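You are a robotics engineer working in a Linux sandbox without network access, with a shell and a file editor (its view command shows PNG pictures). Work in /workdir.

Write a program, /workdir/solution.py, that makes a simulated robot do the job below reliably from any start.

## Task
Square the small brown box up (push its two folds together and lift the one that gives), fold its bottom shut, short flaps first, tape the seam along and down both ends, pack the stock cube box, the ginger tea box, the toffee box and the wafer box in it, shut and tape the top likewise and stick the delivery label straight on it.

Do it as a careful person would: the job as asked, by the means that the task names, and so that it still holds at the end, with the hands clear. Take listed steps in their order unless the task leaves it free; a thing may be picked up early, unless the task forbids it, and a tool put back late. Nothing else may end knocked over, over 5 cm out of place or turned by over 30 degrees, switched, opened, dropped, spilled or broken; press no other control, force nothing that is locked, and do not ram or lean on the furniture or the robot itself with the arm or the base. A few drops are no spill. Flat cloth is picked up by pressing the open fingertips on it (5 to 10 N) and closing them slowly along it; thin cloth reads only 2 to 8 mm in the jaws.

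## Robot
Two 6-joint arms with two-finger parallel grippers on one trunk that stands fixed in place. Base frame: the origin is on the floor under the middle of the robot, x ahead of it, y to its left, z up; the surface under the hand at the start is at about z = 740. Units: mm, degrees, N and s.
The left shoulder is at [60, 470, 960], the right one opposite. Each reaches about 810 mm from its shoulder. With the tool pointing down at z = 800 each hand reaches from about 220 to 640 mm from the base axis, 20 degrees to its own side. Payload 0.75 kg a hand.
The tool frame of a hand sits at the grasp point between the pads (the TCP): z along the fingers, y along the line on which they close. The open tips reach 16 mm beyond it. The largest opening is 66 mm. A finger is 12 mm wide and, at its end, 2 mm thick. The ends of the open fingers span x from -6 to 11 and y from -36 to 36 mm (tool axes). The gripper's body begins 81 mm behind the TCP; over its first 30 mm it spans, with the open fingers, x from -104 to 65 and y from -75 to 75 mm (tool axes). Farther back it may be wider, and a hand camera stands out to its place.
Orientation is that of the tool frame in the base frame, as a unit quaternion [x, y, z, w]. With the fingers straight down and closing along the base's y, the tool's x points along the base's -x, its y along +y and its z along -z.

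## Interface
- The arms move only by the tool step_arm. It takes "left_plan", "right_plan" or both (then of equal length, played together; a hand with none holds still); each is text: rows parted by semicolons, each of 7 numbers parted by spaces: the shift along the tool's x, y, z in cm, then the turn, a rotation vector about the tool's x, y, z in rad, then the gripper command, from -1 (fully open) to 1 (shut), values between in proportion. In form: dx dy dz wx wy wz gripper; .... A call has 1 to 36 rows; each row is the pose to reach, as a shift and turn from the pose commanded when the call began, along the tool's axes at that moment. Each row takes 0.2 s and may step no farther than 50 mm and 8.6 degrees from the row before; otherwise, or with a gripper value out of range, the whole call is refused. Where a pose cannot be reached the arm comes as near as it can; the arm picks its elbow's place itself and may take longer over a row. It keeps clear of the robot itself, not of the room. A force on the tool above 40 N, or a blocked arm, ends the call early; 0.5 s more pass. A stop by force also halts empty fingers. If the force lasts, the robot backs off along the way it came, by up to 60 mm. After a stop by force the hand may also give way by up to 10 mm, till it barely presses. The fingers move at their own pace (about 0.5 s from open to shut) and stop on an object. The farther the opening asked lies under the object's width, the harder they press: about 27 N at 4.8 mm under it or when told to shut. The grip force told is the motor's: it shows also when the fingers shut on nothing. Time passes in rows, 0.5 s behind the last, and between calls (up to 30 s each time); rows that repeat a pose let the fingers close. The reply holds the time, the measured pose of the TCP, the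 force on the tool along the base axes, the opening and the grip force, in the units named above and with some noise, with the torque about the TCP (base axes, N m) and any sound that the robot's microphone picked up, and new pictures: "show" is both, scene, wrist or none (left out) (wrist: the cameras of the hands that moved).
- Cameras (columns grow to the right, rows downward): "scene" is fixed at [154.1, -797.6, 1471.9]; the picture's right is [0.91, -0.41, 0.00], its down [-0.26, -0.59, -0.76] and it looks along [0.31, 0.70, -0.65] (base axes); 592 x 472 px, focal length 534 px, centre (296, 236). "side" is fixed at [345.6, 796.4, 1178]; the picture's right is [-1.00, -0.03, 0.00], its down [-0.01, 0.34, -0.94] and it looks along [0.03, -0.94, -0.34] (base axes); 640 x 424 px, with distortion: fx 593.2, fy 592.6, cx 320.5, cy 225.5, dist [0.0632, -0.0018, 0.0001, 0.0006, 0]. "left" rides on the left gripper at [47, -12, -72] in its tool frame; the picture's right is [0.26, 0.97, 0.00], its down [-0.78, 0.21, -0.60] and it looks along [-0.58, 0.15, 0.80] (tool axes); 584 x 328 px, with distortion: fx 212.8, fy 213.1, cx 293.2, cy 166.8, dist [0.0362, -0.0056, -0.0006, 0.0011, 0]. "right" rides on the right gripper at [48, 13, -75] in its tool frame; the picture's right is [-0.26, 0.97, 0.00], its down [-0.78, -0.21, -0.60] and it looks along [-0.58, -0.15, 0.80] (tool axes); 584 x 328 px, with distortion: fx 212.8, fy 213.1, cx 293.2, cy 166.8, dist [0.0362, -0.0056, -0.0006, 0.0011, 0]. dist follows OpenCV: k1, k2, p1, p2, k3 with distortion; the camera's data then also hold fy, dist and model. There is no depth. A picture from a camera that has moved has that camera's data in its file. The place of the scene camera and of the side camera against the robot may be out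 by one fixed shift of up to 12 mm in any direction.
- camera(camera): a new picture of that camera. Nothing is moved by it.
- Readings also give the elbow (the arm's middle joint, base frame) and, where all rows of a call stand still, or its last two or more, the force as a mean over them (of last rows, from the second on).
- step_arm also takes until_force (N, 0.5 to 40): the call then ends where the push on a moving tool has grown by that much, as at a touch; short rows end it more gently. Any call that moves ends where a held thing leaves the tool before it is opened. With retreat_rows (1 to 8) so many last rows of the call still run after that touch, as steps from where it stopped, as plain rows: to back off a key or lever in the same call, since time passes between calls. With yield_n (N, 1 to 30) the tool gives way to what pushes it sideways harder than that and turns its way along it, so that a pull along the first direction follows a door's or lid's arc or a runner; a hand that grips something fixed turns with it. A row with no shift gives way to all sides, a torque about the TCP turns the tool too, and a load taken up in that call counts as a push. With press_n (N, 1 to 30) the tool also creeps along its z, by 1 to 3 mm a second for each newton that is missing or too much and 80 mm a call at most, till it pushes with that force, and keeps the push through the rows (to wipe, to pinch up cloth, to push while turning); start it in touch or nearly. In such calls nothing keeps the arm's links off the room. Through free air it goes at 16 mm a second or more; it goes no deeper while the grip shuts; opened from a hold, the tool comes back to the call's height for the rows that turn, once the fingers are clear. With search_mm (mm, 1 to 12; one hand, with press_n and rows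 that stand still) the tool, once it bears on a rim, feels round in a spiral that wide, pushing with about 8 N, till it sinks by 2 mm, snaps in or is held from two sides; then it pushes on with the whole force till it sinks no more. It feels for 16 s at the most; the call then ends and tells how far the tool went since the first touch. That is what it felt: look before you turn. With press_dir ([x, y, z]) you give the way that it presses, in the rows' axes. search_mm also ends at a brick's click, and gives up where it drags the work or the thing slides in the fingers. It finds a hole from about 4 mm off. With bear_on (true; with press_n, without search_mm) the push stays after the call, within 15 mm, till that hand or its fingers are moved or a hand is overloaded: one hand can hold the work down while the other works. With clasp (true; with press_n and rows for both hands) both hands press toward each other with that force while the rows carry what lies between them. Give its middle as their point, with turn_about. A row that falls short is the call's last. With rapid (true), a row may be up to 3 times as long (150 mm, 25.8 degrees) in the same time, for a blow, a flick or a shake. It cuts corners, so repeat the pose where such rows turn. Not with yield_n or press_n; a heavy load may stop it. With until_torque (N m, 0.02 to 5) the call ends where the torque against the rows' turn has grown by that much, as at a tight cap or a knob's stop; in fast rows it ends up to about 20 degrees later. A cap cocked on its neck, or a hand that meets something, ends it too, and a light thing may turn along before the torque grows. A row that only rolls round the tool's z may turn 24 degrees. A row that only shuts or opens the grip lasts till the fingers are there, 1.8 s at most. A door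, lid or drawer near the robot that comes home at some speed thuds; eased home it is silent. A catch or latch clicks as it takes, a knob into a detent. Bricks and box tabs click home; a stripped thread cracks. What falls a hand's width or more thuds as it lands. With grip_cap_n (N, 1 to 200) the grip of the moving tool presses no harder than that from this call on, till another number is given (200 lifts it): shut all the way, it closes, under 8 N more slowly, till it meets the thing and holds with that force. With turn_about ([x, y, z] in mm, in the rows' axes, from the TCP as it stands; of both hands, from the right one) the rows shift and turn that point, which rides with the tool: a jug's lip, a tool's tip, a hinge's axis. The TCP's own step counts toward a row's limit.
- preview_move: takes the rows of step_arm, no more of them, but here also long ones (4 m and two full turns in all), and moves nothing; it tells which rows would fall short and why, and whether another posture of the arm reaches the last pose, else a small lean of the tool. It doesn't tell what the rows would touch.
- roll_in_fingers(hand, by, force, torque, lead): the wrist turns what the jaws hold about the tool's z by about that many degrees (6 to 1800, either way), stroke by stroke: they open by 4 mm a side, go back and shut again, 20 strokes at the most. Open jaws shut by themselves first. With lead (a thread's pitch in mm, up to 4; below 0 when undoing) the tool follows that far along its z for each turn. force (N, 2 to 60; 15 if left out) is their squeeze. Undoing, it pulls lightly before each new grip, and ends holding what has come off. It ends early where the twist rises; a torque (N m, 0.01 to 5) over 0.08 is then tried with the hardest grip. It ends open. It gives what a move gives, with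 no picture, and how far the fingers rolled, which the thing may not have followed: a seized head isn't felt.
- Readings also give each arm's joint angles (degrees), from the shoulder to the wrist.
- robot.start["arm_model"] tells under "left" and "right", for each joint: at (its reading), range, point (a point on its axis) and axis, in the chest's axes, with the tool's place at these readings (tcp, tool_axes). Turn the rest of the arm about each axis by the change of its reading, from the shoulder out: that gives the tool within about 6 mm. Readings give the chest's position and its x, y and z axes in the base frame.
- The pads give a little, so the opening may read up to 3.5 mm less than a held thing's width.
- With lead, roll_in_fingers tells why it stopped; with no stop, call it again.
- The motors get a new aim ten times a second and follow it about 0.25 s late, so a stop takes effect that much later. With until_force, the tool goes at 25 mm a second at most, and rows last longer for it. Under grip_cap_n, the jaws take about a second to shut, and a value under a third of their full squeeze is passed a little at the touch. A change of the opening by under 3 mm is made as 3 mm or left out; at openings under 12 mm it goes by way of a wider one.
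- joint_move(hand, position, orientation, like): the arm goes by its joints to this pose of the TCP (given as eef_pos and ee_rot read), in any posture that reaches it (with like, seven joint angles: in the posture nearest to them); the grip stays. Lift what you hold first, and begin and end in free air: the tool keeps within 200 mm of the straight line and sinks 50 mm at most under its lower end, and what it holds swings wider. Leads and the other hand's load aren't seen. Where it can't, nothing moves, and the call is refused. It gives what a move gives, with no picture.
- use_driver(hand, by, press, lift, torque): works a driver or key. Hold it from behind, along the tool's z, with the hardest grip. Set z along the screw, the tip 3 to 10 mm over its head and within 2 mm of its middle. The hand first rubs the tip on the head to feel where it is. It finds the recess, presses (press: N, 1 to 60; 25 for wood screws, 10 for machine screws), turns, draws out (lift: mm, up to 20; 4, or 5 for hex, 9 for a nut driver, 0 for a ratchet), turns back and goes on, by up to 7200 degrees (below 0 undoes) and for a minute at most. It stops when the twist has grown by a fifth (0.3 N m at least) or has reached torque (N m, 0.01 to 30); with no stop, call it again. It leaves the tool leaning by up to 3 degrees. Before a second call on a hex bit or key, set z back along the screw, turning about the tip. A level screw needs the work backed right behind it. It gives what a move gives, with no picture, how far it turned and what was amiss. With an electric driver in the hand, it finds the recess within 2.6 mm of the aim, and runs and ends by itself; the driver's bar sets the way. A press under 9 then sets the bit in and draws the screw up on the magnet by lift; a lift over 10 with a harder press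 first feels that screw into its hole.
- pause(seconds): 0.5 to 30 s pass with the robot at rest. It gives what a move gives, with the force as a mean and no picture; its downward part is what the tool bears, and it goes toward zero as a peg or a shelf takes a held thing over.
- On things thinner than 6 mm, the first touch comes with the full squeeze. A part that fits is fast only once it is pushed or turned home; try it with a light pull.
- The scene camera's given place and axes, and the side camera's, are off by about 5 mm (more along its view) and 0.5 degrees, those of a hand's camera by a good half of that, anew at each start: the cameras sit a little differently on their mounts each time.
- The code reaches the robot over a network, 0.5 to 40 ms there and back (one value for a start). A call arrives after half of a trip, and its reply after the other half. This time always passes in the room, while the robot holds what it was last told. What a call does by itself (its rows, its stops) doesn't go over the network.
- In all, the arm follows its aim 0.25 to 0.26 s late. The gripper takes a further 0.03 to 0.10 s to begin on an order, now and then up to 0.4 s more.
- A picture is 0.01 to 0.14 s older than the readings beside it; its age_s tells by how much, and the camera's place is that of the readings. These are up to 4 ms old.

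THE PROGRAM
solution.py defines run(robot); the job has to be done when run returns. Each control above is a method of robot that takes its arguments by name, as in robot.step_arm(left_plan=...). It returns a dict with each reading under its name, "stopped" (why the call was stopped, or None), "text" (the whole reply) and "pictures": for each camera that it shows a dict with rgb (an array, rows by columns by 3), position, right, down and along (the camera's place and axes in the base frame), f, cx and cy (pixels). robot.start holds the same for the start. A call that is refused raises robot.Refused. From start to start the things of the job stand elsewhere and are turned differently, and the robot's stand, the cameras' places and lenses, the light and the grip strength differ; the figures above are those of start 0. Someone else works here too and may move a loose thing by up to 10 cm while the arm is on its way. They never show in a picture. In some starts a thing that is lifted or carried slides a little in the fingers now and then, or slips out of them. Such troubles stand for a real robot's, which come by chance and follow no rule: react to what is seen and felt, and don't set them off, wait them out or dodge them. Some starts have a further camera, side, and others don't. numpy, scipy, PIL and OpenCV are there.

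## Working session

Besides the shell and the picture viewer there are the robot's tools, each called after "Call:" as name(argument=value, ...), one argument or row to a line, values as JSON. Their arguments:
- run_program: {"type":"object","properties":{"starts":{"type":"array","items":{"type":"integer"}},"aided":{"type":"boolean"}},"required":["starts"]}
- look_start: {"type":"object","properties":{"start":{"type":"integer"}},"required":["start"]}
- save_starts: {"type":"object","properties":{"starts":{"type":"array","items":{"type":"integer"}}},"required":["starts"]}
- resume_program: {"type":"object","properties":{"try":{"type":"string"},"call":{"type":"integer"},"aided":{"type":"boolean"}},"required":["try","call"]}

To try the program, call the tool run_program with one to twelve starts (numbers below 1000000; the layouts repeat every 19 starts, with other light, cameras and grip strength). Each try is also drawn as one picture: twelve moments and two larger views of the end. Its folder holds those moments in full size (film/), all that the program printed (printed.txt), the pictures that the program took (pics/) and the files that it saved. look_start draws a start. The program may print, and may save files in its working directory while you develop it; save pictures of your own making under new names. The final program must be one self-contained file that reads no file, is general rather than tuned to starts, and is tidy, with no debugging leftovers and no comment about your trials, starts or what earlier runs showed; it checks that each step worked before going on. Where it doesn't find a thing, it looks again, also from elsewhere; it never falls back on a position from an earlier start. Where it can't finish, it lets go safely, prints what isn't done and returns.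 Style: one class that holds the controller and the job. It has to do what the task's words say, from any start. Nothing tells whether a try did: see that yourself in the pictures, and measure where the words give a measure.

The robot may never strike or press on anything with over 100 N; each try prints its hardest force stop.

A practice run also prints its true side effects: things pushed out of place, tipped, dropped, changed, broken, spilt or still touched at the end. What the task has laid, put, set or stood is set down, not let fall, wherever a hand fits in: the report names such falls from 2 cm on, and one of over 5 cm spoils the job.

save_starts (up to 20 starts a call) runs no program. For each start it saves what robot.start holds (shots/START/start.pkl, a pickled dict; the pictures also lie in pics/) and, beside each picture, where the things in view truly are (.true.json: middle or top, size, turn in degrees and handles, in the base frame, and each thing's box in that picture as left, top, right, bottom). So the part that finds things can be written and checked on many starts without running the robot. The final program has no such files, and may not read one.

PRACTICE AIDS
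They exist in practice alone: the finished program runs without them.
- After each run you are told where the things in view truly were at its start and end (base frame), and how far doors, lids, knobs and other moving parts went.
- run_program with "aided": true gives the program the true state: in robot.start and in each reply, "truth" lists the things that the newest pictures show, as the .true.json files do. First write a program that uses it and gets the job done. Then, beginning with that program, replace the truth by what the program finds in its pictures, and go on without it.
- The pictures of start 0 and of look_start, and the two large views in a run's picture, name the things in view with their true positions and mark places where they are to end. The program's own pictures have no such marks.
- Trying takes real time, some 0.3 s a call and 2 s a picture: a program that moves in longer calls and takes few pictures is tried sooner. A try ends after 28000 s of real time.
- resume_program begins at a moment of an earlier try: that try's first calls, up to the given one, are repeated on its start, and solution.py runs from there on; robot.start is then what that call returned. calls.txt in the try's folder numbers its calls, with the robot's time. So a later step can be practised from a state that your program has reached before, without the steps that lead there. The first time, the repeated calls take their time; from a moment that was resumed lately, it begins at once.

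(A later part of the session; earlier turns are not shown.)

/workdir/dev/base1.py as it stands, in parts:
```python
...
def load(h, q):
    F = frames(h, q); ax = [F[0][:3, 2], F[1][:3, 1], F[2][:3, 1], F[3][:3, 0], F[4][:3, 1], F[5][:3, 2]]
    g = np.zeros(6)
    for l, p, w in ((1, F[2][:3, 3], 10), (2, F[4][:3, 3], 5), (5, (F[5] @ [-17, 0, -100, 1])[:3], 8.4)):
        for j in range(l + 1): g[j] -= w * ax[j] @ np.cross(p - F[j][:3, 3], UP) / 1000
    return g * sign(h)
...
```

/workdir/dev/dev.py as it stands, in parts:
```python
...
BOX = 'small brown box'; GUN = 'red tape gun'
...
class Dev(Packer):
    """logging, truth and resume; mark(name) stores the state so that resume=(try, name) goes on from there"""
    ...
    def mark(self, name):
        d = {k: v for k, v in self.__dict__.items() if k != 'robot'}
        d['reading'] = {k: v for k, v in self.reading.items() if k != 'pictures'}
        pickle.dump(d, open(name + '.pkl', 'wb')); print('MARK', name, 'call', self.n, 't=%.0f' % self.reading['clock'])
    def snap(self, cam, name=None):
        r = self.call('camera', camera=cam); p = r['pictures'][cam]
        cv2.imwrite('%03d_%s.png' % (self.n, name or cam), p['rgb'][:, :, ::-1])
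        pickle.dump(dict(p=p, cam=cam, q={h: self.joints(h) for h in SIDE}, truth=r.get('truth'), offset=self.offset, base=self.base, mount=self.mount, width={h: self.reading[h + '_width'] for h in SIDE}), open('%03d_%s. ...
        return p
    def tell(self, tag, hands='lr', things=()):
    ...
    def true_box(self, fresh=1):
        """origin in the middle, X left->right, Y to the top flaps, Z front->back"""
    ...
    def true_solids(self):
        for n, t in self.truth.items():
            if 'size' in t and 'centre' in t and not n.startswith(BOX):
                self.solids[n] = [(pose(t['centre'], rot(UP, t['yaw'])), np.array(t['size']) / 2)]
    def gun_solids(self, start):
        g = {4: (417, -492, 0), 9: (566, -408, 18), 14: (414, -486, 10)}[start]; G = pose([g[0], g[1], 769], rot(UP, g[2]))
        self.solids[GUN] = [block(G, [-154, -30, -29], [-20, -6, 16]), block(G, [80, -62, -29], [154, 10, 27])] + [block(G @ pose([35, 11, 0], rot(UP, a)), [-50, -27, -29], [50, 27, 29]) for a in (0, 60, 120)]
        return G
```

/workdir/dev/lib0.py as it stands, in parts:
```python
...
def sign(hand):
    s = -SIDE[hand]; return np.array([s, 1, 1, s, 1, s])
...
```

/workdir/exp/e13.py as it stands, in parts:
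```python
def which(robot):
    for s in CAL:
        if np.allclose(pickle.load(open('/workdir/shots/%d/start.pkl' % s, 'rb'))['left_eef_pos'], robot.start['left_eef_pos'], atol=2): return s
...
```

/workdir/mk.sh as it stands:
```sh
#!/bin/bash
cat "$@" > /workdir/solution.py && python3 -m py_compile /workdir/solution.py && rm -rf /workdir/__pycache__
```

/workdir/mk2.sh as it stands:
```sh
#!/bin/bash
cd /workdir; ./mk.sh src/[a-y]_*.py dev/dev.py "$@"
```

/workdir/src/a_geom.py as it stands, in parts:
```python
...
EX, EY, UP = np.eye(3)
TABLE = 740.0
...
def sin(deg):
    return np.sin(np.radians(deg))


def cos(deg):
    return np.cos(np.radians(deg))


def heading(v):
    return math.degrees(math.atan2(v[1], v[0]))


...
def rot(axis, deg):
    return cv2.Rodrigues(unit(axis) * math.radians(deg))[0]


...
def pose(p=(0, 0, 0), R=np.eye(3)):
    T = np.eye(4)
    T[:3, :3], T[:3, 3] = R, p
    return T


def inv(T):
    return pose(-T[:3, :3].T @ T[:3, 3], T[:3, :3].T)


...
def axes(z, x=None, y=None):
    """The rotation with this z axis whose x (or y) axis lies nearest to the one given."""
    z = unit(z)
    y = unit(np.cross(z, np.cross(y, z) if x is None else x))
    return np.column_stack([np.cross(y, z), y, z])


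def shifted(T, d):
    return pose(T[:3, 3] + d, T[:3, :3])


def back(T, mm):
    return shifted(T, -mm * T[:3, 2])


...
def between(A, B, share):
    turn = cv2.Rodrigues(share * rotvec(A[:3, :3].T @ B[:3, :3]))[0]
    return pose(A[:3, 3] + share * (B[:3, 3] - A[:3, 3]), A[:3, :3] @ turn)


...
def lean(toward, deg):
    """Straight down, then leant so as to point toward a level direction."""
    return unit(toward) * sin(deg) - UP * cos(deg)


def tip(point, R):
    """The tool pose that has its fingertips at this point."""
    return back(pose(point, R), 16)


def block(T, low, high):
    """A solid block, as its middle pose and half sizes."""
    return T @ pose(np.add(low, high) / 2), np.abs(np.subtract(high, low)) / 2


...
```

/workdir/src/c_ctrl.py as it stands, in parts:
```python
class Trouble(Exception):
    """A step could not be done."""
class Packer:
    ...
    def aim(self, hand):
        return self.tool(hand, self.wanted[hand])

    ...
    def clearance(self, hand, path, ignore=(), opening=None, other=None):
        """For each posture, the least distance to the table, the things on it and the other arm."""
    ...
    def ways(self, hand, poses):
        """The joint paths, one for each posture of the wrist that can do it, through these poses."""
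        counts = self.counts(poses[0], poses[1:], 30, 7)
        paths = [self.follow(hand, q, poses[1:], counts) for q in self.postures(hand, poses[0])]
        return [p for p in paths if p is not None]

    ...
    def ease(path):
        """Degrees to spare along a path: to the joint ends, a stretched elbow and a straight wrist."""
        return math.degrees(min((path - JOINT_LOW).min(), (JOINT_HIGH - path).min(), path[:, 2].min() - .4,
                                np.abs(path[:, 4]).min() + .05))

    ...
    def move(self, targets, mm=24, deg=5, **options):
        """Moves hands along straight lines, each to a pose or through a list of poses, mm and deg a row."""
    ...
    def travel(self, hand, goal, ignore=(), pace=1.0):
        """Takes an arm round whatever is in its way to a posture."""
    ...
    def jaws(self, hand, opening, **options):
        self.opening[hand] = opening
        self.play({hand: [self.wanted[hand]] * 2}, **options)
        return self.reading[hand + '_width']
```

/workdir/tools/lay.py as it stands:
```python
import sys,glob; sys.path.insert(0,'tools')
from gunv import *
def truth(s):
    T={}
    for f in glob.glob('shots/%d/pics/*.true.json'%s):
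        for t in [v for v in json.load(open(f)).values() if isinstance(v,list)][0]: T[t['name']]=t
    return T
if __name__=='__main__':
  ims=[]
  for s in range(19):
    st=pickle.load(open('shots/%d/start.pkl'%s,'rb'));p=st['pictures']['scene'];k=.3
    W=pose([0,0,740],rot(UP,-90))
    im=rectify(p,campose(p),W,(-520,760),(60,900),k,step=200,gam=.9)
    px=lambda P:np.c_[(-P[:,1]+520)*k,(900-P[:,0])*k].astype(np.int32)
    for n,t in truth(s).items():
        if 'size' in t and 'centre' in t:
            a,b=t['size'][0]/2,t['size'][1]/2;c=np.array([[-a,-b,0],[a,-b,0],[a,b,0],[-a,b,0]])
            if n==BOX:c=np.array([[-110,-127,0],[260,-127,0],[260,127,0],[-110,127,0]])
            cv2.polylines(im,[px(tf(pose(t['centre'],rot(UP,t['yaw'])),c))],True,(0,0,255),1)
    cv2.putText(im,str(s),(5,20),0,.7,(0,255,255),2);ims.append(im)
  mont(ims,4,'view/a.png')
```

View /workdir/view/a.png

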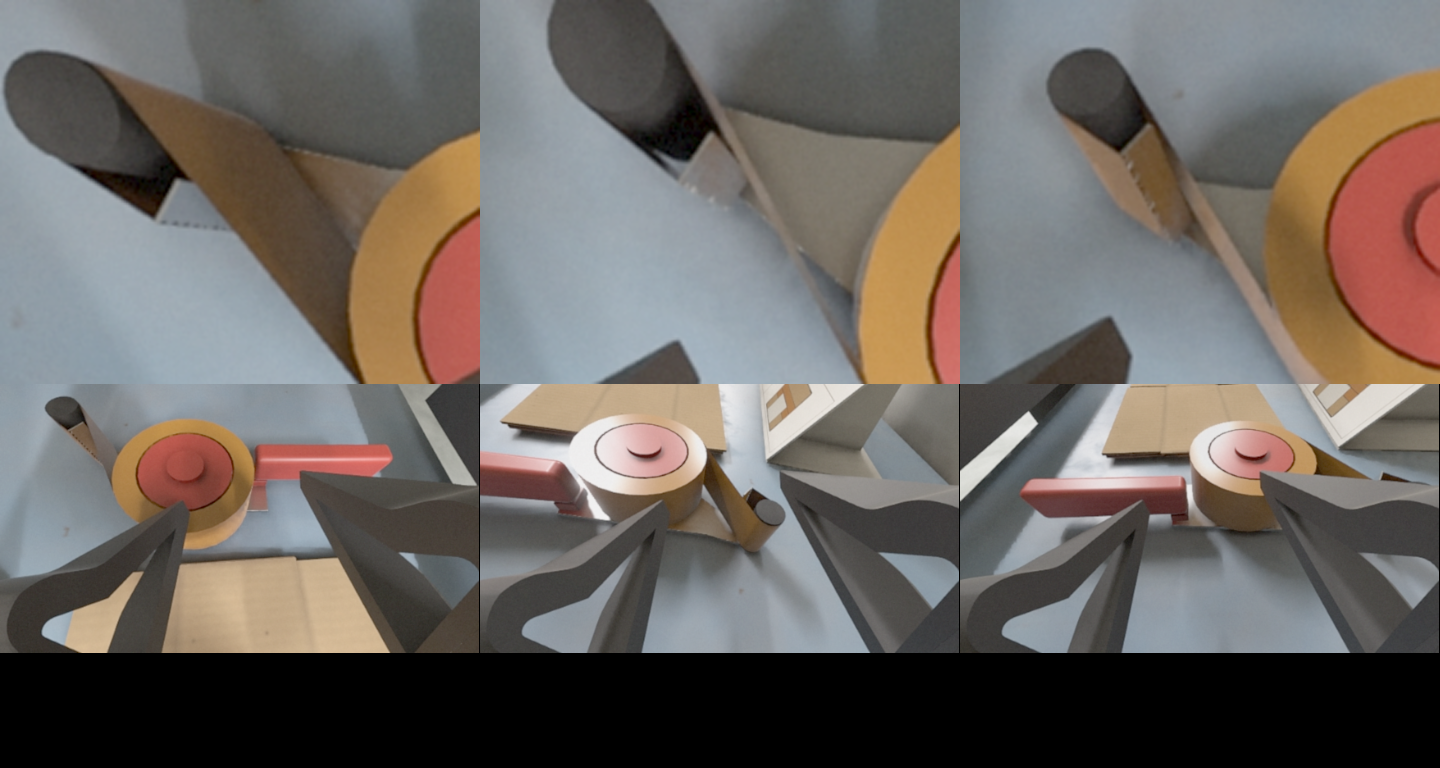

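```bash
cd /workdir && python3 tools/lay.py && python3 - <<'E'
import sys; sys.path.insert(0,'tools')
from lay import *
for s in range(19):
    T=truth(s);o='%2d'%s
    for n in [BOX,'label feeder','delivery label','stock cube box','ginger tea box','toffee box','wafer box',GUN]:
        t=T.get(n);o+=' | %s'%('%d,%d,%d'%(*t['centre'][:2],t['yaw']) if t else '-')
    print(o)
E
```

```text
 0 | 446,-216,-52 | 582,246,-60 | 559,233,-60 | 340,80,-7 | 362,188,-79 | 470,8,137 | 443,196,-95 | -
 1 | - | - | 573,167,-78 | 301,81,11 | 289,215,27 | 429,60,164 | 425,203,168 | -
 2 | 386,-202,-112 | - | 572,94,-84 | 398,-23,-160 | 384,144,-175 | 347,271,96 | 610,-57,-71 | -
 3 | 356,-117,-97 | - | 520,202,-76 | 529,57,93 | 285,196,4 | 396,128,-12 | 391,269,-67 | -
 4 | 401,-155,-88 | 570,135,-71 | 546,127,-71 | 257,144,-22 | 259,260,14 | 431,62,32 | 412,204,-18 | -
 5 | 322,-156,-75 | 551,94,-72 | 526,86,-72 | 264,54,-14 | 252,188,-7 | 401,119,4 | 391,267,-93 | -
 6 | 356,-196,-115 | 518,51,-73 | 493,44,-73 | 252,14,0 | 346,242,15 | 355,-10,-8 | 325,135,126 | -
 7 | 319,-153,-80 | 622,126,-113 | 598,136,-113 | 330,60,-93 | 304,259,74 | 448,64,-40 | 456,219,21 | -
 8 | 414,-150,-74 | 561,73,-55 | 540,58,-55 | 296,34,16 | 241,159,-3 | 415,35,-84 | 404,218,154 | -
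 9 | 405,-105,-84 | - | 610,132,-111 | 408,68,171 | 328,271,85 | 442,170,96 | 589,260,-172 | -
10 | 375,-153,-73 | - | 570,118,-63 | 352,87,-107 | 336,238,-14 | 447,103,51 | 561,-25,-152 | -
11 | 399,-94,-107 | 505,167,-61 | 482,155,-61 | 231,85,1 | 359,99,164 | 330,294,-62 | 295,193,-5 | -
12 | 375,-162,-86 | - | 543,120,-65 | 292,-3,175 | 338,165,-4 | 424,55,36 | 282,277,164 | -
13 | - | - | 596,19,-91 | 299,-30,-13 | 273,90,53 | 449,-18,66 | 518,146,-11 | -
14 | 390,-75,-90 | 571,180,-90 | 545,180,-90 | 315,94,-118 | 398,232,8 | 455,147,-86 | 436,321,7 | -
15 | - | 555,-9,-86 | 529,-11,-86 | 253,12,117 | 280,212,-116 | 389,-7,-14 | 370,105,-82 | 414,-553,21
16 | 385,-172,-81 | - | 642,94,-89 | 573,-47,-34 | 416,98,-3 | 485,173,-11 | 441,8,174 | -
17 | 460,-143,-124 | 590,130,-107 | 566,138,-107 | 283,-21,27 | 271,144,-119 | 459,93,177 | 428,205,154 | -
18 | 397,-169,-91 | - | 614,124,-114 | 330,8,-89 | 351,223,-37 | 477,22,29 | 470,142,71 | -
```

View /workdir/view/a.png

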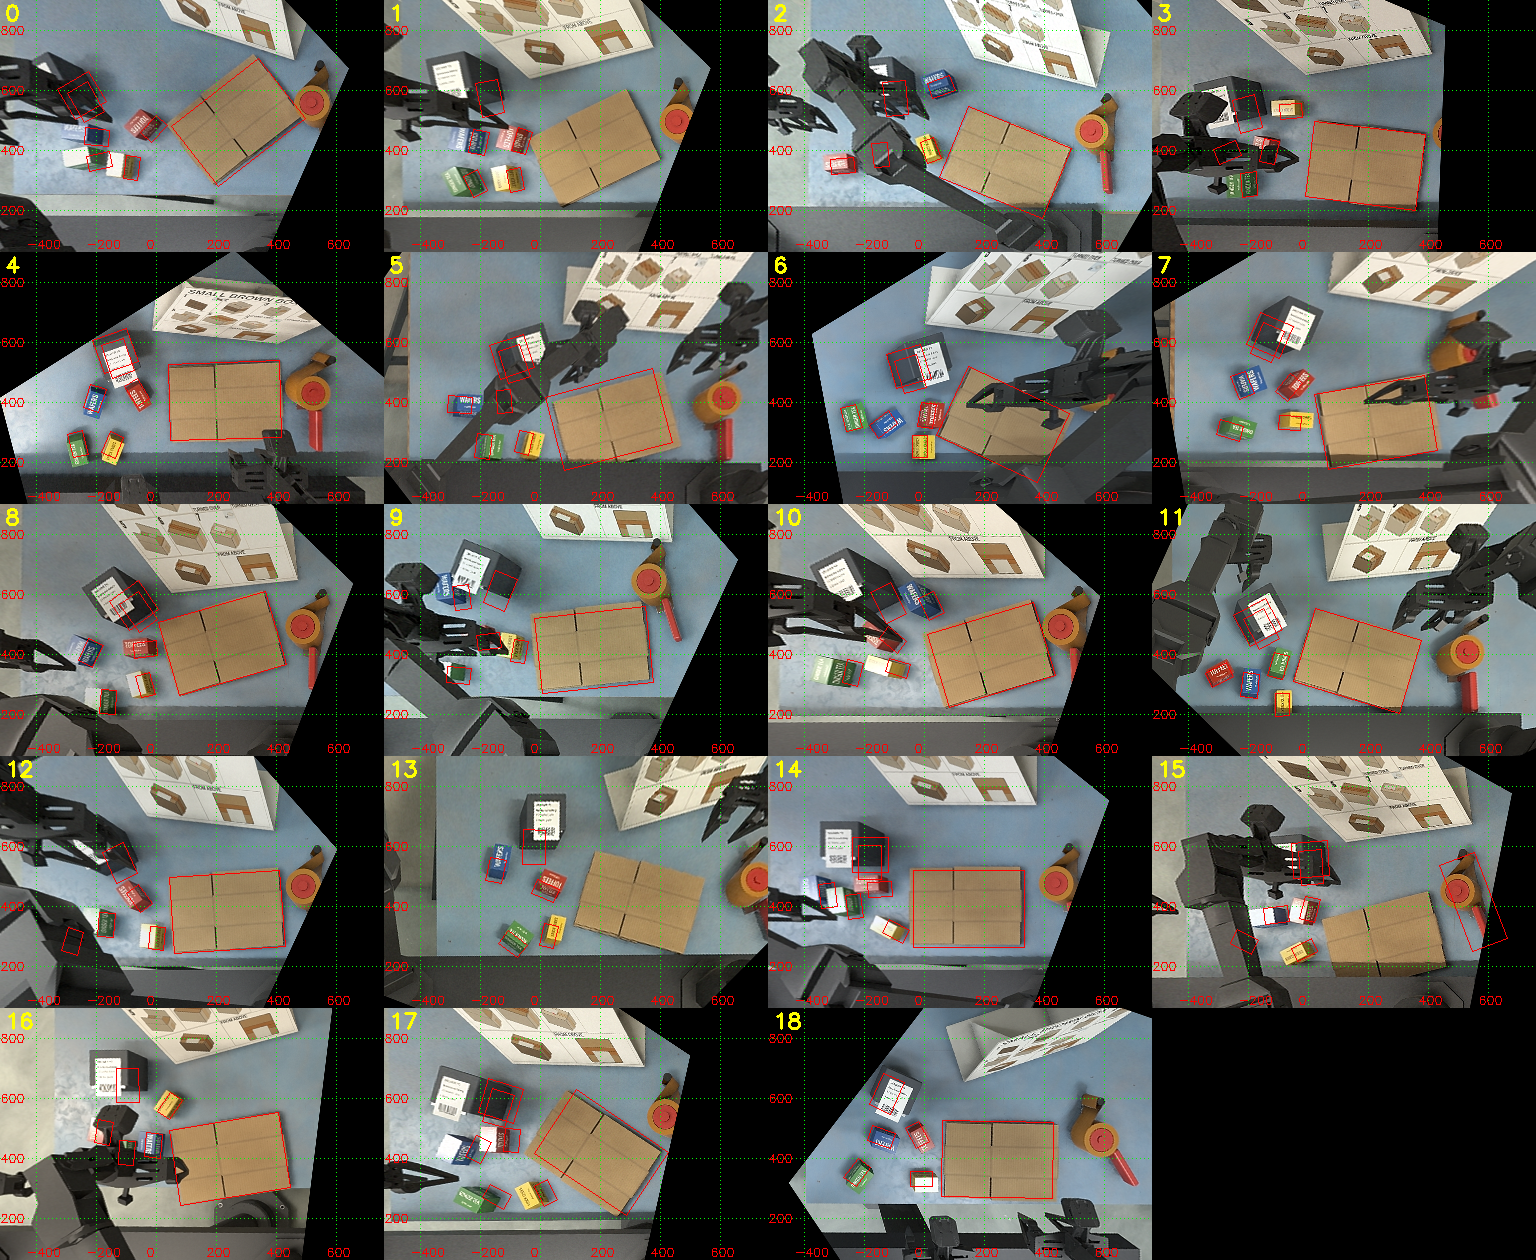

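```bash
cd /workdir
cat >> dev/dev.py <<'E'
def load_truth(b, s):
    for f in glob.glob('/workdir/shots/%d/pics/*.true.json' % s):
        for t in [v for v in json.load(open(f)).values() if isinstance(v, list)][0]: b.truth[t['name']] = dict(t, n=0)
    b.true_solids(); b.G = b.gun_solids(s)
def best(b, h, cands, script, ignore=('box', 'table', 'arm'), cost=lambda *c: 0):
    out = []
    for c in cands:
        for p in b.ways(h, script(*c)): out.append((min(b.clearance(h, p, ignore).min(), 12) + min(b.ease(p), 15) - cost(*c), c, p))
    if not out: raise Trouble('no candidate ' + h)
    sc, c, p = max(out, key=lambda o: o[0]); print(h, c, round(sc), np.degrees(p[0]).astype(int), np.degrees(p[-1]).astype(int)); return c, p
E
cat > exp/e14.py <<'E'
def run(robot):
    s = which(robot); b = Dev(robot, s); load_truth(b, s)
    t = b.truth[BOX]; F = pose([*t['centre'][:2], TABLE], rot(UP, t['yaw'])) @ pose([-110, 0, 0])
    b.solids['box'] = [block(F, [0, -127, 0], [370, 127, 13])]
    tilt = 6
    L = lambda x, z, lam, y, side: F @ tip([x, y, z], axes(lean(EX, lam), x=side * EY)) @ pose([-2.5, 0, 0])
    R = lambda x, z, y, side: F @ tip([x, y, z], axes(lean(-EX, tilt), y=side * EX)) @ pose([-2.5, -33 * side, 0])
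    b.opening['left'] = 0
    cl, pl = best(b, 'left', itertools.product((-30, 0, 30), (1, -1)), lambda *c: [L(-10, 40, 30, *c), L(-10, 1, 30, *c), L(10, 1, 30, *c), L(50, 25, 42, *c)], cost=lambda y, s: abs(y) / 50)
    cr, pr = best(b, 'right', itertools.product((-35, 0, 35), (1, -1)), lambda *c: [R(378, 60, *c), R(378, 8, *c), R(330, 110, *c), R(270, 150, *c), R(160, 110, *c)], cost=lambda y, s: abs(y) / 50)
    b.travel('left', pl[0]); b.travel('right', pr[0])
    z0 = 12.2 - 66 * sin(tilt)
    b.move({'left': L(-10, -1, 30, *cl), 'right': R(378, z0 - 1, *cr)}, mm=8); b.snap('scene'); b.tell('down')
    b.move({'left': L(10, -1, 30, *cl), 'right': R(360, z0 - 1, *cr)}, mm=3); b.tell('push')
    b.move({'right': [R(210 + 150 * cos(a), 3.5 + 146 * sin(a), *cr) for a in (6, 12, 20, 30)]}, mm=4); b.tell('arc 30')
    b.move({'right': [R(213 + 150 * cos(a), 3.5 + 146 * sin(a), *cr) for a in (45, 60)]}, mm=8); b.tell('arc 60')
    A = lambda a, sh, r: R(220 + sh + r * cos(a), 0 + r * sin(a), *cr)
    b.move({'right': [A(75, 22, 148), A(90, 48, 146)], 'left': [L(32, 10, 36, *cl), L(51, 25, 43, *cl)]}, mm=6); b.tell('90')
    b.move({'right': A(90, 50, 135)}, mm=5); b.tell('press')
    b.move({'left': [L(20, 30, 43, *cl), L(-60, 110, 43, *cl), L(-130, 170, 40, *cl)]}, mm=15); b.snap('scene'); b.tell('left off'); b.mark('half')
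    for a in (105, 120, 135):
        b.move({'right': A(a, 50 + (a - 90) / 8, 135 + (a - 90) / 6)}, mm=8); b.tell('over', 'r')
    b.snap('scene'); b.mark('over')
    b.move({'right': [A(a, 55, 152) for a in range(125, 89, -7)] + [R(300, 160, *cr), R(320, 200, *cr)]}, mm=8); b.snap('scene'); b.tell('free', 'r'); b.mark('free')
    print(inv(F) @ b.true_box(2))
E
./mk2.sh exp/e14.py && for s in 14 9 4; do python3 tools/dry2.py $s 2>&1 | grep -v "^\[\|^ \[" | sed -n '1,2p;/ERR\|LONG/p'; done
```

```text
Traceback (most recent call last):
  File "/workdir/tools/dry2.py", line 22, in <module>
Traceback (most recent call last):
  File "/workdir/tools/dry2.py", line 22, in <module>
Traceback (most recent call last):
  File "/workdir/tools/dry2.py", line 22, in <module>
```

Call:
run_program(
  starts=[14,4],
  aided=true,
)

```text
start 14: the program crashed; ended at 0 s after 0 calls; force stops 0; side effects: none; picture: runs/023_start14/film.png
truly, at the start (base frame, mm): small brown box middle [390.0, -75.0, 742.0], turned -90.0 degrees; stock cube box middle [315.0, 94.0, 755.0], turned -118.0 degrees; small brown box inside top [345.0, -75.0, 818.0], turned -90.0 degrees; ginger tea box middle [398.0, 232.0, 760.0], turned 8.0 degrees; toffee box middle [455.0, 147.0, 756.0], turned -86.0 degrees; wafer box middle [436.0, 321.0, 759.0], turned 7.0 degrees; delivery label middle [545.0, 180.0, 815.0], turned -90.0 degrees; label feeder middle [571.0, 180.0, 777.0], turned -90.0 degrees; small brown box left bottom flap middle [305.0, -40.0, 748.0], turned to 0.0 degrees (shut 90.0, open 0.0); small brown box front bottom flap middle [301.0, -75.0, 742.0], turned to 0.0 degrees (shut 90.0, open 0.0); small brown box left wall middle [390.0, -40.0,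 748.0], turned to 2.0 degrees (shut 90.0, open 0.0); small brown box back bottom flap middle [301.0, -225.0, 751.0], turned to 0.0 degrees (shut 90.0, open 0.0); small brown box back wall middle [390.0, -225.0, 751.0], turned to 178.0 degrees (shut 90.0, open 0.0); small brown box right bottom flap middle [305.0, -260.0, 744.0], turned to -0.0 degrees (shut 90.0, open 0.0); small brown box left top flap middle [475.0, -40.0, 748.0], turned to 0.0 degrees (shut 90.0, open 0.0); small brown box front top flap middle [479.0, -75.0, 742.0], turned to 0.0 degrees (shut 90.0, open 0.0)
truly, at the end (base frame, mm): small brown box middle [390.0, -75.0, 742.0], turned -90.0 degrees; stock cube box middle [315.0, 94.0, 755.0], turned -118.0 degrees; small brown box inside top [345.0, -75.0, 818.0], turned -90.0 degrees; ginger tea box middle [398.0, 232.0, 760.0], turned 8.0 degrees; toffee box middle [455.0, 147.0, 756.0], turned -86.0 degrees; wafer box middle [436.0, 321.0, 759.0], turned 7.0 degrees; delivery label middle [545.0, 180.0, 815.0], turned -90.0 degrees; label feeder middle [571.0, 180.0, 777.0], turned -90.0 degrees; small brown box left bottom flap middle [305.0, -40.0, 748.0], turned to 0.0 degrees (shut 90.0, open 0.0); small brown box front bottom flap middle [301.0, -75.0, 742.0], turned to 0.0 degrees (shut 90.0, open 0.0); small brown box left wall middle [390.0, -40.0, 748.0], turned to 2.0 degrees (shut 90.0, open 0.0); small brown box back bottom flap middle [301.0, -225.0, 751.0], turned to 0.0 degrees (shut 90.0, open 0.0); small brown box back wall middle [390.0, -225.0, 751.0], turned to 178.0 degrees (shut 90.0, open 0.0); small brown box right bottom flap middle [305.0, -260.0, 744.0], turned to -0.0 degrees (shut 90.0, open 0.0); small brown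 box left top flap middle [475.0, -40.0, 748.0], turned to 0.0 degrees (shut 90.0, open 0.0); small brown box front top flap middle [479.0, -75.0, 742.0], turned to 0.0 degrees (shut 90.0, open 0.0)
truly, parts that move: small brown box left bottom flap turns from 90 (shut) to 0 (open) degrees: 0 at the start, 0 to 0 on the way, 0 at the end; small brown box front bottom flap turns from 90 (shut) to 0 (open) degrees: 0 at the start, 0 to 0 on the way, 0 at the end; small brown box left wall turns from 90 (shut) to 0 (open) degrees: 2 at the start, 2 to 2 on the way, 2 at the end; small brown box back bottom flap turns from 90 (shut) to 0 (open) degrees: 0 at the start, 0 to 0 on the way, 0 at the end; small brown box back wall turns from 90 (shut) to 0 (open) degrees: 178 at the start, 178 to 178 on the way, 178 at the end; small brown box right bottom flap turns from 90 (shut) to 0 (open) degrees: -0 at the start, -0 to -0 on the way, -0 at the end; small brown box left top flap turns from 90 (shut) to 0 (open) degrees: 0 at the start, 0 to 0 on the way, 0 at the end; small brown box front top flap turns from 90 (shut) to 0 (open) degrees: 0 at the start, 0 to 0 on the way, 0 at the end
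Traceback (most recent call last):
  File "solution.py", line 498, in run
    s = which(robot); b = Dev(robot, s); load_truth(b, s)
        ^^^^^
NameError: name 'which' is not defined

start 4: the program crashed; ended at 0 s after 0 calls; force stops 0; side effects: none; picture: runs/023_start4/film.png
truly, at the start (base frame, mm): small brown box middle [401.0, -155.0, 742.0], turned -88.0 degrees; stock cube box middle [257.0, 144.0, 755.0], turned -22.0 degrees; small brown box inside top [356.0, -157.0, 818.0], turned -88.0 degrees; ginger tea box middle [259.0, 260.0, 760.0], turned 14.0 degrees; toffee box middle [431.0, 62.0, 756.0], turned 32.0 degrees; wafer box middle [412.0, 204.0, 759.0], turned -18.0 degrees; delivery label middle [546.0, 127.0, 815.0], turned -71.0 degrees; small brown box left wall middle [399.0, -120.0, 748.0], turned to 2.0 degrees (shut 90.0, open 0.0); small brown box left bottom flap middle [315.0, -124.0, 748.0], turned to 0.0 degrees (shut 90.0, open 0.0); small brown box front bottom flap middle [312.0, -159.0, 742.0], turned to 0.0 degrees (shut 90.0, open 0.0); small brown box left top flap middle [484.0, -117.0, 748.0], turned to 0.0 degrees (shut 90.0, open 0.0); small brown box front top flap middle [490.0, -152.0, 742.0], turned to 0.0 degrees (shut 90.0, open 0.0); small brown box back wall middle [407.0, -305.0, 751.0], turned to 178.0 degrees (shut 90.0, open 0.0); small brown box back bottom flap middle [318.0, -309.0, 751.0], turned to 0.0 degrees (shut 90.0, open 0.0); small brown box back top flap middle [496.0, -302.0, 751.0], turned to 0.0 degrees (shut 90.0, open 0.0); label feeder middle [570.0, 135.0, 777.0], turned -71.0 degrees
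truly, at the end (base frame, mm): small brown box middle [401.0, -155.0, 742.0], turned -88.0 degrees; stock cube box middle [257.0, 144.0, 755.0], turned -22.0 degrees; small brown box inside top [356.0, -157.0, 818.0], turned -88.0 degrees; ginger tea box middle [259.0, 260.0, 760.0], turned 14.0 degrees; toffee box middle [431.0, 62.0, 756.0], turned 32.0 degrees; wafer box middle [412.0, 204.0, 759.0], turned -18.0 degrees; delivery label middle [546.0, 127.0, 815.0], turned -71.0 degrees; small brown box left wall middle [399.0, -120.0, 748.0], turned to 2.0 degrees (shut 90.0, open 0.0); small brown box left bottom flap middle [315.0, -124.0, 748.0], turned to 0.0 degrees (shut 90.0, open 0.0); small brown box front bottom flap middle [312.0, -159.0, 742.0], turned to 0.0 degrees (shut 90.0, open 0.0); small brown box left top flap middle [484.0, -117.0, 748.0], turned to 0.0 degrees (shut 90.0, open 0.0); small brown box front top flap middle [490.0, -152.0, 742.0], turned to 0.0 degrees (shut 90.0, open 0.0); small brown box back wall middle [407.0, -305.0, 751.0], turned to 178.0 degrees (shut 90.0, open 0.0); small brown box back bottom flap middle [318.0, -309.0, 751.0], turned to 0.0 degrees (shut 90.0, open 0.0); small brown box back top flap middle [496.0, -302.0, 751.0], turned to 0.0 degrees (shut 90.0, open 0.0); label feeder middle [570.0, 135.0, 777.0], turned -71.0 degrees
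truly, parts that move: small brown box left wall turns from 90 (shut) to 0 (open) degrees: 2 at the start, 2 to 2 on the way, 2 at the end; small brown box left bottom flap turns from 90 (shut) to 0 (open) degrees: 0 at the start, 0 to 0 on the way, 0 at the end; small brown box front bottom flap turns from 90 (shut) to 0 (open) degrees: 0 at the start, 0 to 0 on the way, 0 at the end; small brown box left top flap turns from 90 (shut) to 0 (open) degrees: 0 at the start, 0 to 0 on the way, 0 at the end; small brown box front top flap turns from 90 (shut) to 0 (open) degrees: 0 at the start, 0 to 0 on the way, 0 at the end; small brown box back wall turns from 90 (shut) to 0 (open) degrees: 178 at the start, 178 to 178 on the way, 178 at the end; small brown box back bottom flap turns from 90 (shut) to 0 (open) degrees: 0 at the start, 0 to 0 on the way, 0 at the end; small brown box back top flap turns from 90 (shut) to 0 (open) degrees: 0 at the start, 0 to 0 on the way, 0 at the end
Traceback (most recent call last):
  File "solution.py", line 498, in run
    s = which(robot); b = Dev(robot, s); load_truth(b, s)
        ^^^^^
NameError: name 'which' is not defined
```

```bash
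cd /workdir && head -3 exp/e13.py >> dev/dev.py && ./mk2.sh exp/e14.py && for s in 14 9 4; do python3 tools/dry2.py $s 2>&1 | grep -v "^\[\|^ \[" | sed -n '1,2p;/ERR\|LONG\|Error/p'; done
```

```text
left (0, 1) 27 [  43   36   94 -138  -34   13] [  45   44   88 -112  -31   -8]
right (0, -1) 27 [ 22  16 119   8  40  18] [47 30 82  4 60 47]
left (-30, 1) 11 [  50   36   95 -142  -29   26] [  52   44   89 -111  -24   -1]
right (0, -1) 27 [ 15  23 106   6  52   8] [41 32 79  4 68 37]
left (-30, 1) 26 [  51   44   79 -148  -32   28] [  52   52   71 -127  -25   11]
right (-35, -1) 19 [ 10  12 125   6  41   1] [ 42  19 101   3  55  37]
```

Call:
run_program(
  starts=[14],
  aided=true,
)

```text
start 14: the program ran to its end; ended at 41 s after 17 calls; force stops 0; side effects: none; picture: runs/024_start14/film.png
truly, at the start (base frame, mm): small brown box middle [390.0, -75.0, 742.0], turned -90.0 degrees; stock cube box middle [315.0, 94.0, 755.0], turned -118.0 degrees; small brown box inside top [345.0, -75.0, 818.0], turned -90.0 degrees; ginger tea box middle [398.0, 232.0, 760.0], turned 8.0 degrees; toffee box middle [455.0, 147.0, 756.0], turned -86.0 degrees; wafer box middle [436.0, 321.0, 759.0], turned 7.0 degrees; delivery label middle [545.0, 180.0, 815.0], turned -90.0 degrees; label feeder middle [571.0, 180.0, 777.0], turned -90.0 degrees; small brown box left bottom flap middle [305.0, -40.0, 748.0], turned to 0.0 degrees (shut 90.0, open 0.0); small brown box front bottom flap middle [301.0, -75.0, 742.0], turned to 0.0 degrees (shut 90.0, open 0.0); small brown box left wall middle [390.0, -40.0, 748.0], turned to 2.0 degrees (shut 90.0, open 0.0); small brown box back bottom flap middle [301.0, -225.0, 751.0], turned to 0.0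 degrees (shut 90.0, open 0.0); small brown box back wall middle [390.0, -225.0, 751.0], turned to 178.0 degrees (shut 90.0, open 0.0); small brown box right bottom flap middle [305.0, -260.0, 744.0], turned to -0.0 degrees (shut 90.0, open 0.0); small brown box left top flap middle [475.0, -40.0, 748.0], turned to 0.0 degrees (shut 90.0, open 0.0); small brown box front top flap middle [479.0, -75.0, 742.0], turned to 0.0 degrees (shut 90.0, open 0.0)
truly, at the end (base frame, mm): small brown box middle [389.0, -144.0, 742.0], turned -90.0 degrees; stock cube box middle [315.0, 94.0, 755.0], turned -118.0 degrees; small brown box inside top [345.0, -144.0, 818.0], turned -90.0 degrees; ginger tea box middle [398.0, 232.0, 760.0], turned 8.0 degrees; toffee box middle [455.0, 147.0, 756.0], turned -86.0 degrees; wafer box middle [436.0, 321.0, 759.0], turned 7.0 degrees; delivery label middle [545.0, 180.0, 815.0], turned -90.0 degrees; small brown box back wall middle [389.0, -172.0, 893.0], turned to 100.6 degrees (shut 90.0, open 0.0); small brown box back top flap middle [478.0, -171.0, 893.0], turned to 0.0 degrees (shut 90.0, open 0.0); small brown box back bottom flap middle [300.0, -172.0, 893.0], turned to 0.0 degrees (shut 90.0, open 0.0); small brown box right wall middle [389.0, -270.0, 817.0], turned to 79.4 degrees (shut 90.0, open 0.0); small brown box right top flap middle [474.0, -269.0, 817.0], turned to 0.0 degrees (shut 90.0, open 0.0); small brown box right bottom flap middle [304.0, -270.0, 817.0], turned to 0.0 degrees (shut 90.0, open 0.0); label feeder middle [571.0, 180.0, 777.0], turned -90.0 degrees; small brown box left wall middle [389.0, -46.0, 818.0], turned to 79.4 degrees (shut 90.0, open 0.0); small brown box front top flap middle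 [478.0, -144.0, 742.0], turned to 0.1 degrees (shut 90.0, open 0.0)
truly, parts that move: small brown box left bottom flap turns from 90 (shut) to 0 (open) degrees: 0 at the start, 0 to 0 on the way, 0 at the end; small brown box front bottom flap turns from 90 (shut) to 0 (open) degrees: 0 at the start, 0 to 0 on the way, 0 at the end; small brown box left wall turns from 90 (shut) to 0 (open) degrees: 2 at the start, 2 to 135 on the way, 79.4 at the end; small brown box back bottom flap turns from 90 (shut) to 0 (open) degrees: 0 at the start, 0 to 0 on the way, 0 at the end; small brown box back wall turns from 90 (shut) to 0 (open) degrees: 178 at the start, 45 to 178 on the way, 100.6 at the end; small brown box right bottom flap turns from 90 (shut) to 0 (open) degrees: -0 at the start, -0 to -0 on the way, 0 at the end; small brown box left top flap turns from 90 (shut) to 0 (open) degrees: 0 at the start, 0 to 0 on the way, 0 at the end; small brown box front top flap turns from 90 (shut) to 0 (open) degrees: 0 at the start, 0 to 0.1 on the way, 0.1 at the end
left (0, 1) 27 [  43   36   94 -138  -34   13] [  45   44   88 -112  -31   -8]
right (0, -1) 27 [ 22  16 119   8  40  18] [47 30 82  4 60 47]
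4 down t=12 | L [387 52 755] e[-1 -1 2] F[-4 6 6] w0.0 | R [ 392 -313 764] e[-1 -1 0] F[1 0 2] w65.9 | lw 2
5 push t=15 | L [391 43 754] e[ 4 10 1] F[-11 23 15] w0.0 | R [ 394 -302 763] e[ 1 -8 -1] F[ -3 -13 4] w65.9 | lw 2
6 arc 30 t=19 | L [393 40 755] e[5 7 2] F[-6 18 12] w0.0 | R [ 395 -287 833] e[ 2 -13 -3] F[ 0 -12 1] w65.9 | lw 29
7 arc 60 t=22 | L [393 40 754] e[5 7 1] F[-6 17 10] w0.0 | R [ 398 -231 893] e[ 6 -9 3] F[ -5 -12 10] w65.9 | lw 62
8 90 t=24 | L [391 3 764] e[ 4 8 -12] F[ 1 4 -4] w0.0 | R [ 397 -201 914] e[4 1 9] F[-2 -4 10] w65.9 | lw 93
9 press t=25 | L [391 3 765] e[ 3 8 -12] F[ 1 4 -1] w0.0 | R [ 397 -198 914] e[ 4 6 19] F[-2 0 34] w65.9 | lw 94
11 left off t=29 | L [387 177 919] e[-1 2 -3] F[ 4 -3 -2] w0.0 | R [ 397 -198 914] e[ 5 6 19] F[-1 1 35] w65.6 | lw 90
MARK half call 11 t=29
12 over t=31 | R [ 396 -163 911] e[ 4 8 19] F[-3 0 18] w65.3 | lw 103
13 over t=32 | R [ 394 -131 890] e[1 7 9] F[-2 0 6] w65.6 | lw 124
14 over t=34 | R [ 397 -110 871] e[ 4 -1 11] F[-5 -7 17] w65.9 | lw 135
MARK over call 15 t=34
17 free t=41 | R [ 391 -254 956] e[-1 0 -4] F[ 0 0 -2] w65.9 | lw 79
MARK free call 17 t=41
[[  1.   -0.    0.1 194. ]
 [  0.    1.    0.   -1.1]
 [ -0.1  -0.    1.   79.1]
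 [  0.    0.    0.    1. ]]
```

```bash
cd /workdir
cat > src/b_box.py <<'E'


# ------------------------------------------------------------------ the box

FAR, LEFT, NEAR, RIGHT = range(4)
OVER = pose(R=rot(EY, 180))


def hinge(side, angle=0.0):
    """An upper flap in the frame of the standing box: x inward, y along its crease, z along the flap."""
    crease = [-76.75, 0, 51] if side % 2 else [-111.75, 0, 47]
    return pose(R=rot(UP, 180 + 90 * side)) @ pose(crease, rot(EY, angle))


def box_solids(B, upper=(0, 0, 0, 0), lower=(0, 0, 0, 0)):
    """Walls and flaps of the box. Its frame B has x along the seam and z through the upper opening."""
    solids = []
    for side in range(4):
        half = 110 if side % 2 else 74
        solids.append(block(B @ hinge(side), [-2, -half - 3, -98], [2, half + 3, 0]))
        for end, angles in ((B, upper), (B @ OVER, lower)):
            solids.append(block(end @ hinge(side, angles[side]), [-2, -half, 0], [2, half, 77]))
    return solids
E
cat >> dev/dev.py <<'E'
def true_B(b, fresh=2):
    """standing frame: z up, x away from the robot"""
    T = b.true_box(fresh); z = T[:3, 1] * np.sign(T[2, 1]); x = T[:3, 0] * np.sign(T[0, 0])
    print('B', T[:3, 3], 'yaw %.1f' % heading(x), 'z', z * 57.3)
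    return pose(T[:3, 3], axes(UP, x=x))
E
cat > exp/e15.py <<'E'
def run(robot):
    b = Dev(robot, 14, resume=('024_start14', 'free'))
    # lying: z toward the robot (bottom flaps), RIGHT side up
    L = pose([389, -158, 817.5], axes(-EX, y=-UP))
    b.solids['box'] = box_solids(L)
    grip = lambda lam, side: pose([14, 0, 0]) @ hinge(RIGHT) @ tip([0, 0, 25], axes(lean(-EY, lam), y=side * EX))
    print(L[:3, :3], (L @ grip(30, 1)))
    grip = lambda lam, side: pose([-7, 0, 0]) @ hinge(RIGHT) @ tip([0, 0, 25], axes(lean(-EY, lam), y=side * EX))
    B = pose([385, -150, 867])
    high = lambda T, z: pose([*T[:2, 3], z], T[:3, :3])
    carry = [high(L, 880), high(between(L, B, .4), 935), high(B, 925), high(B, 866)]
    c, p = best(b, 'right', itertools.product((15, 22, 30, 37), (1, -1)), lambda *c: [back(L @ grip(*c), 65), L @ grip(*c)], ('arm',), lambda *c: 0 if b.ways('right', [L @ grip(*c)] + [T @ grip(*c) for T in carry]) else 99)
    b.travel('right', p[0]); b.move({'right': L @ grip(*c)}, mm=12); b.jaws('right', 0); b.snap('scene'); b.tell('pinched', 'r')
    for T in carry:
        b.move({'right': T @ grip(*c)}, mm=12, deg=4); b.snap('scene'); b.tell('carry', 'r', [BOX])
    b.jaws('right', 50); b.move({'right': back(b.aim('right'), 80)}); b.snap('scene'); b.tell('stood', 'r'); b.mark('stood')
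    B = true_B(b) if hasattr(robot, 'camera') else B
    up = [0, 0, 0, 0]
    for f in (NEAR, FAR):
        b.solids['box'] = box_solids(B, up)
        P = lambda a, r, side: shifted(B @ hinge(f, a) @ tip([0, 0, r], axes(-UP, y=side * EX)), -UP * min(a / 4, 4))
        c, p = best(b, 'right', [(1,), (-1,)], lambda *c: [P(0, 90, *c), P(0, 45, *c), P(30, 45, *c), P(58, 45, *c)])
        b.travel('right', p[0]); b.move({'right': P(0, 45, *c)}, mm=12); b.jaws('right', 0); b.tell('pinched', 'r')
        b.move({'right': [P(a, 45, *c) for a in (10, 20, 30, 40, 50, 58)]}); b.snap('scene'); b.tell('bent', 'r', [BOX])
        b.move({'right': [P(a, 45, *c) for a in (48, 38, 28)]}); b.jaws('right', 30); b.move({'right': P(28, 105, *c)}); b.opening['right'] = 0
        Q = lambda d, z: B @ hinge(f) @ tip([d, 0, z], axes(-UP, y=c[0] * EX))
        b.move({'right': [Q(22, 85), Q(24, 60)]}); b.tell('before', 'r', [BOX])
        for d, z in ((32, 28), (34, 0), (32, -15), (29, -28)):
            b.move({'right': Q(d, z)}, mm=8); b.tell('press', 'r', [BOX])
        b.snap('scene'); b.move({'right': Q(30, 110)}); b.jaws('right', 50); b.snap('scene'); b.tell('off', 'r', [BOX]); up[f] = 70
        b.mark('short%d' % f)
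        B = true_B(b) if hasattr(robot, 'camera') else B
E
./mk2.sh exp/e15.py && python3 tools/dry2.py 14 2>&1 | head -40
```

```text
[[-0.  0. -1.]
 [ 1.  0. -0.]
 [ 0. -1. -0.]] [[   0.5    0.     0.9  299.1]
 [  -0.9    0.     0.5 -152. ]
 [  -0.    -1.     0.   894.2]
 [   0.     0.     0.     1. ]]
right (15, 1) -4 [ 96  29 144 -99  87  86] [  81   30  140 -113   84   84]
pinched t52 r [ 81 30 141 -114 85 84] c11
carry t54 r [ 81 15 143 -112 80 72] c50
carry t57 r [ 74 -1 117 -70 69 53] c183
carry t61 r [ 43 -1 101 -11 67 48] c255
carry t62 r [ 43 2 109 -12 56 51] c201
stood t65 r [ 46 -4 101 -11 71 50] c256
right (1,) 17 [ 57   3  93   0  81 148] [ 36  42  65  34 117 132]
pinched t74 r [ 57 5 100 0 73 149] c155
bent t77 r [ 37 42 65 35 117 132] c167
before t83 r [ 54 7 94 0 76 146] c182
press t84 r [ 53 10 97 0 71 145] c164
press t86 r [ 53 12 100 0 66 145] c149
press t86 r [ 53 12 102 0 63 145] c140
press t87 r [ 54 13 104 0 61 145] c131
off t90 r [ 53 7 85 0 86 145] c213
right (1,) 24 [ 36  41  34   0 102 -51] [ 56  16 111 -79  44  25]
pinched t98 r [ 37 39 48 0 91 -52] c219
bent t102 r [ 57 16 111 -80 44 26] c173
before t108 r [ 38 33 54 0 90 -50] c228
press t109 r [ 39 32 63 0 83 -49] c202
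press t110 r [ 39 32 67 0 78 -49] c174
press t111 r [ 39 33 69 0 76 -49] c159
press t112 r [ 39 34 69 0 74 -50] c146
off t115 r [ 39 34 44 0 100 -50] c245
cpu 0.3
```

```bash
cd /workdir && python3 - <<'E'
s=open('exp/e15.py').read()
a=s.index("    grip = lambda");e=s.index("    B = pose([385")
s=s[:a]+"    grip = lambda lam, side: pose([-7, 0, 0]) @ hinge(RIGHT) @ pose([0, 0, 30], rot(EY, -18)) @ tip([0, 0, 0], axes(lean(-EY, lam), y=side * EX))\n"+s[e:]
s=s.replace("back(L @ grip(*c), 65)","back(L @ grip(*c), 70)").replace("for T in carry:\n        b.move({'right': T @ grip(*c)}","for T, k in zip(carry, (0, .5, 1, 1)):\n        b.move({'right': T @ between(grip(*c), hinge(RIGHT) @ tip([0, 0, 30], axes(lean(-EY, c[0]), y=c[1] * EX)), k)}")
open('exp/e15.py','w').write(s)
E
./mk2.sh exp/e15.py && python3 tools/dry2.py 14 2>&1 | head -8
```

```text
right (15, -1) 27 [  95    7  146  -92   68 -109] [  80   14  142 -107   62 -105]
pinched t53 r [ 80 15 143 -108 63 -105] c19
carry t55 r [ 80 1 141 -100 59 -122] c79
carry t58 r [ 72 -5 116 -62 63 -133] c202
carry t61 r [ 43 0 99 -11 68 -133] c264
carry t63 r [ 43 2 107 -12 57 -130] c206
stood t65 r [ 45 -4 99 -11 72 -131] c264
right (1,) 17 [ 57   3  93   0  81 148] [ 36  42  65  34 117 132]
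```

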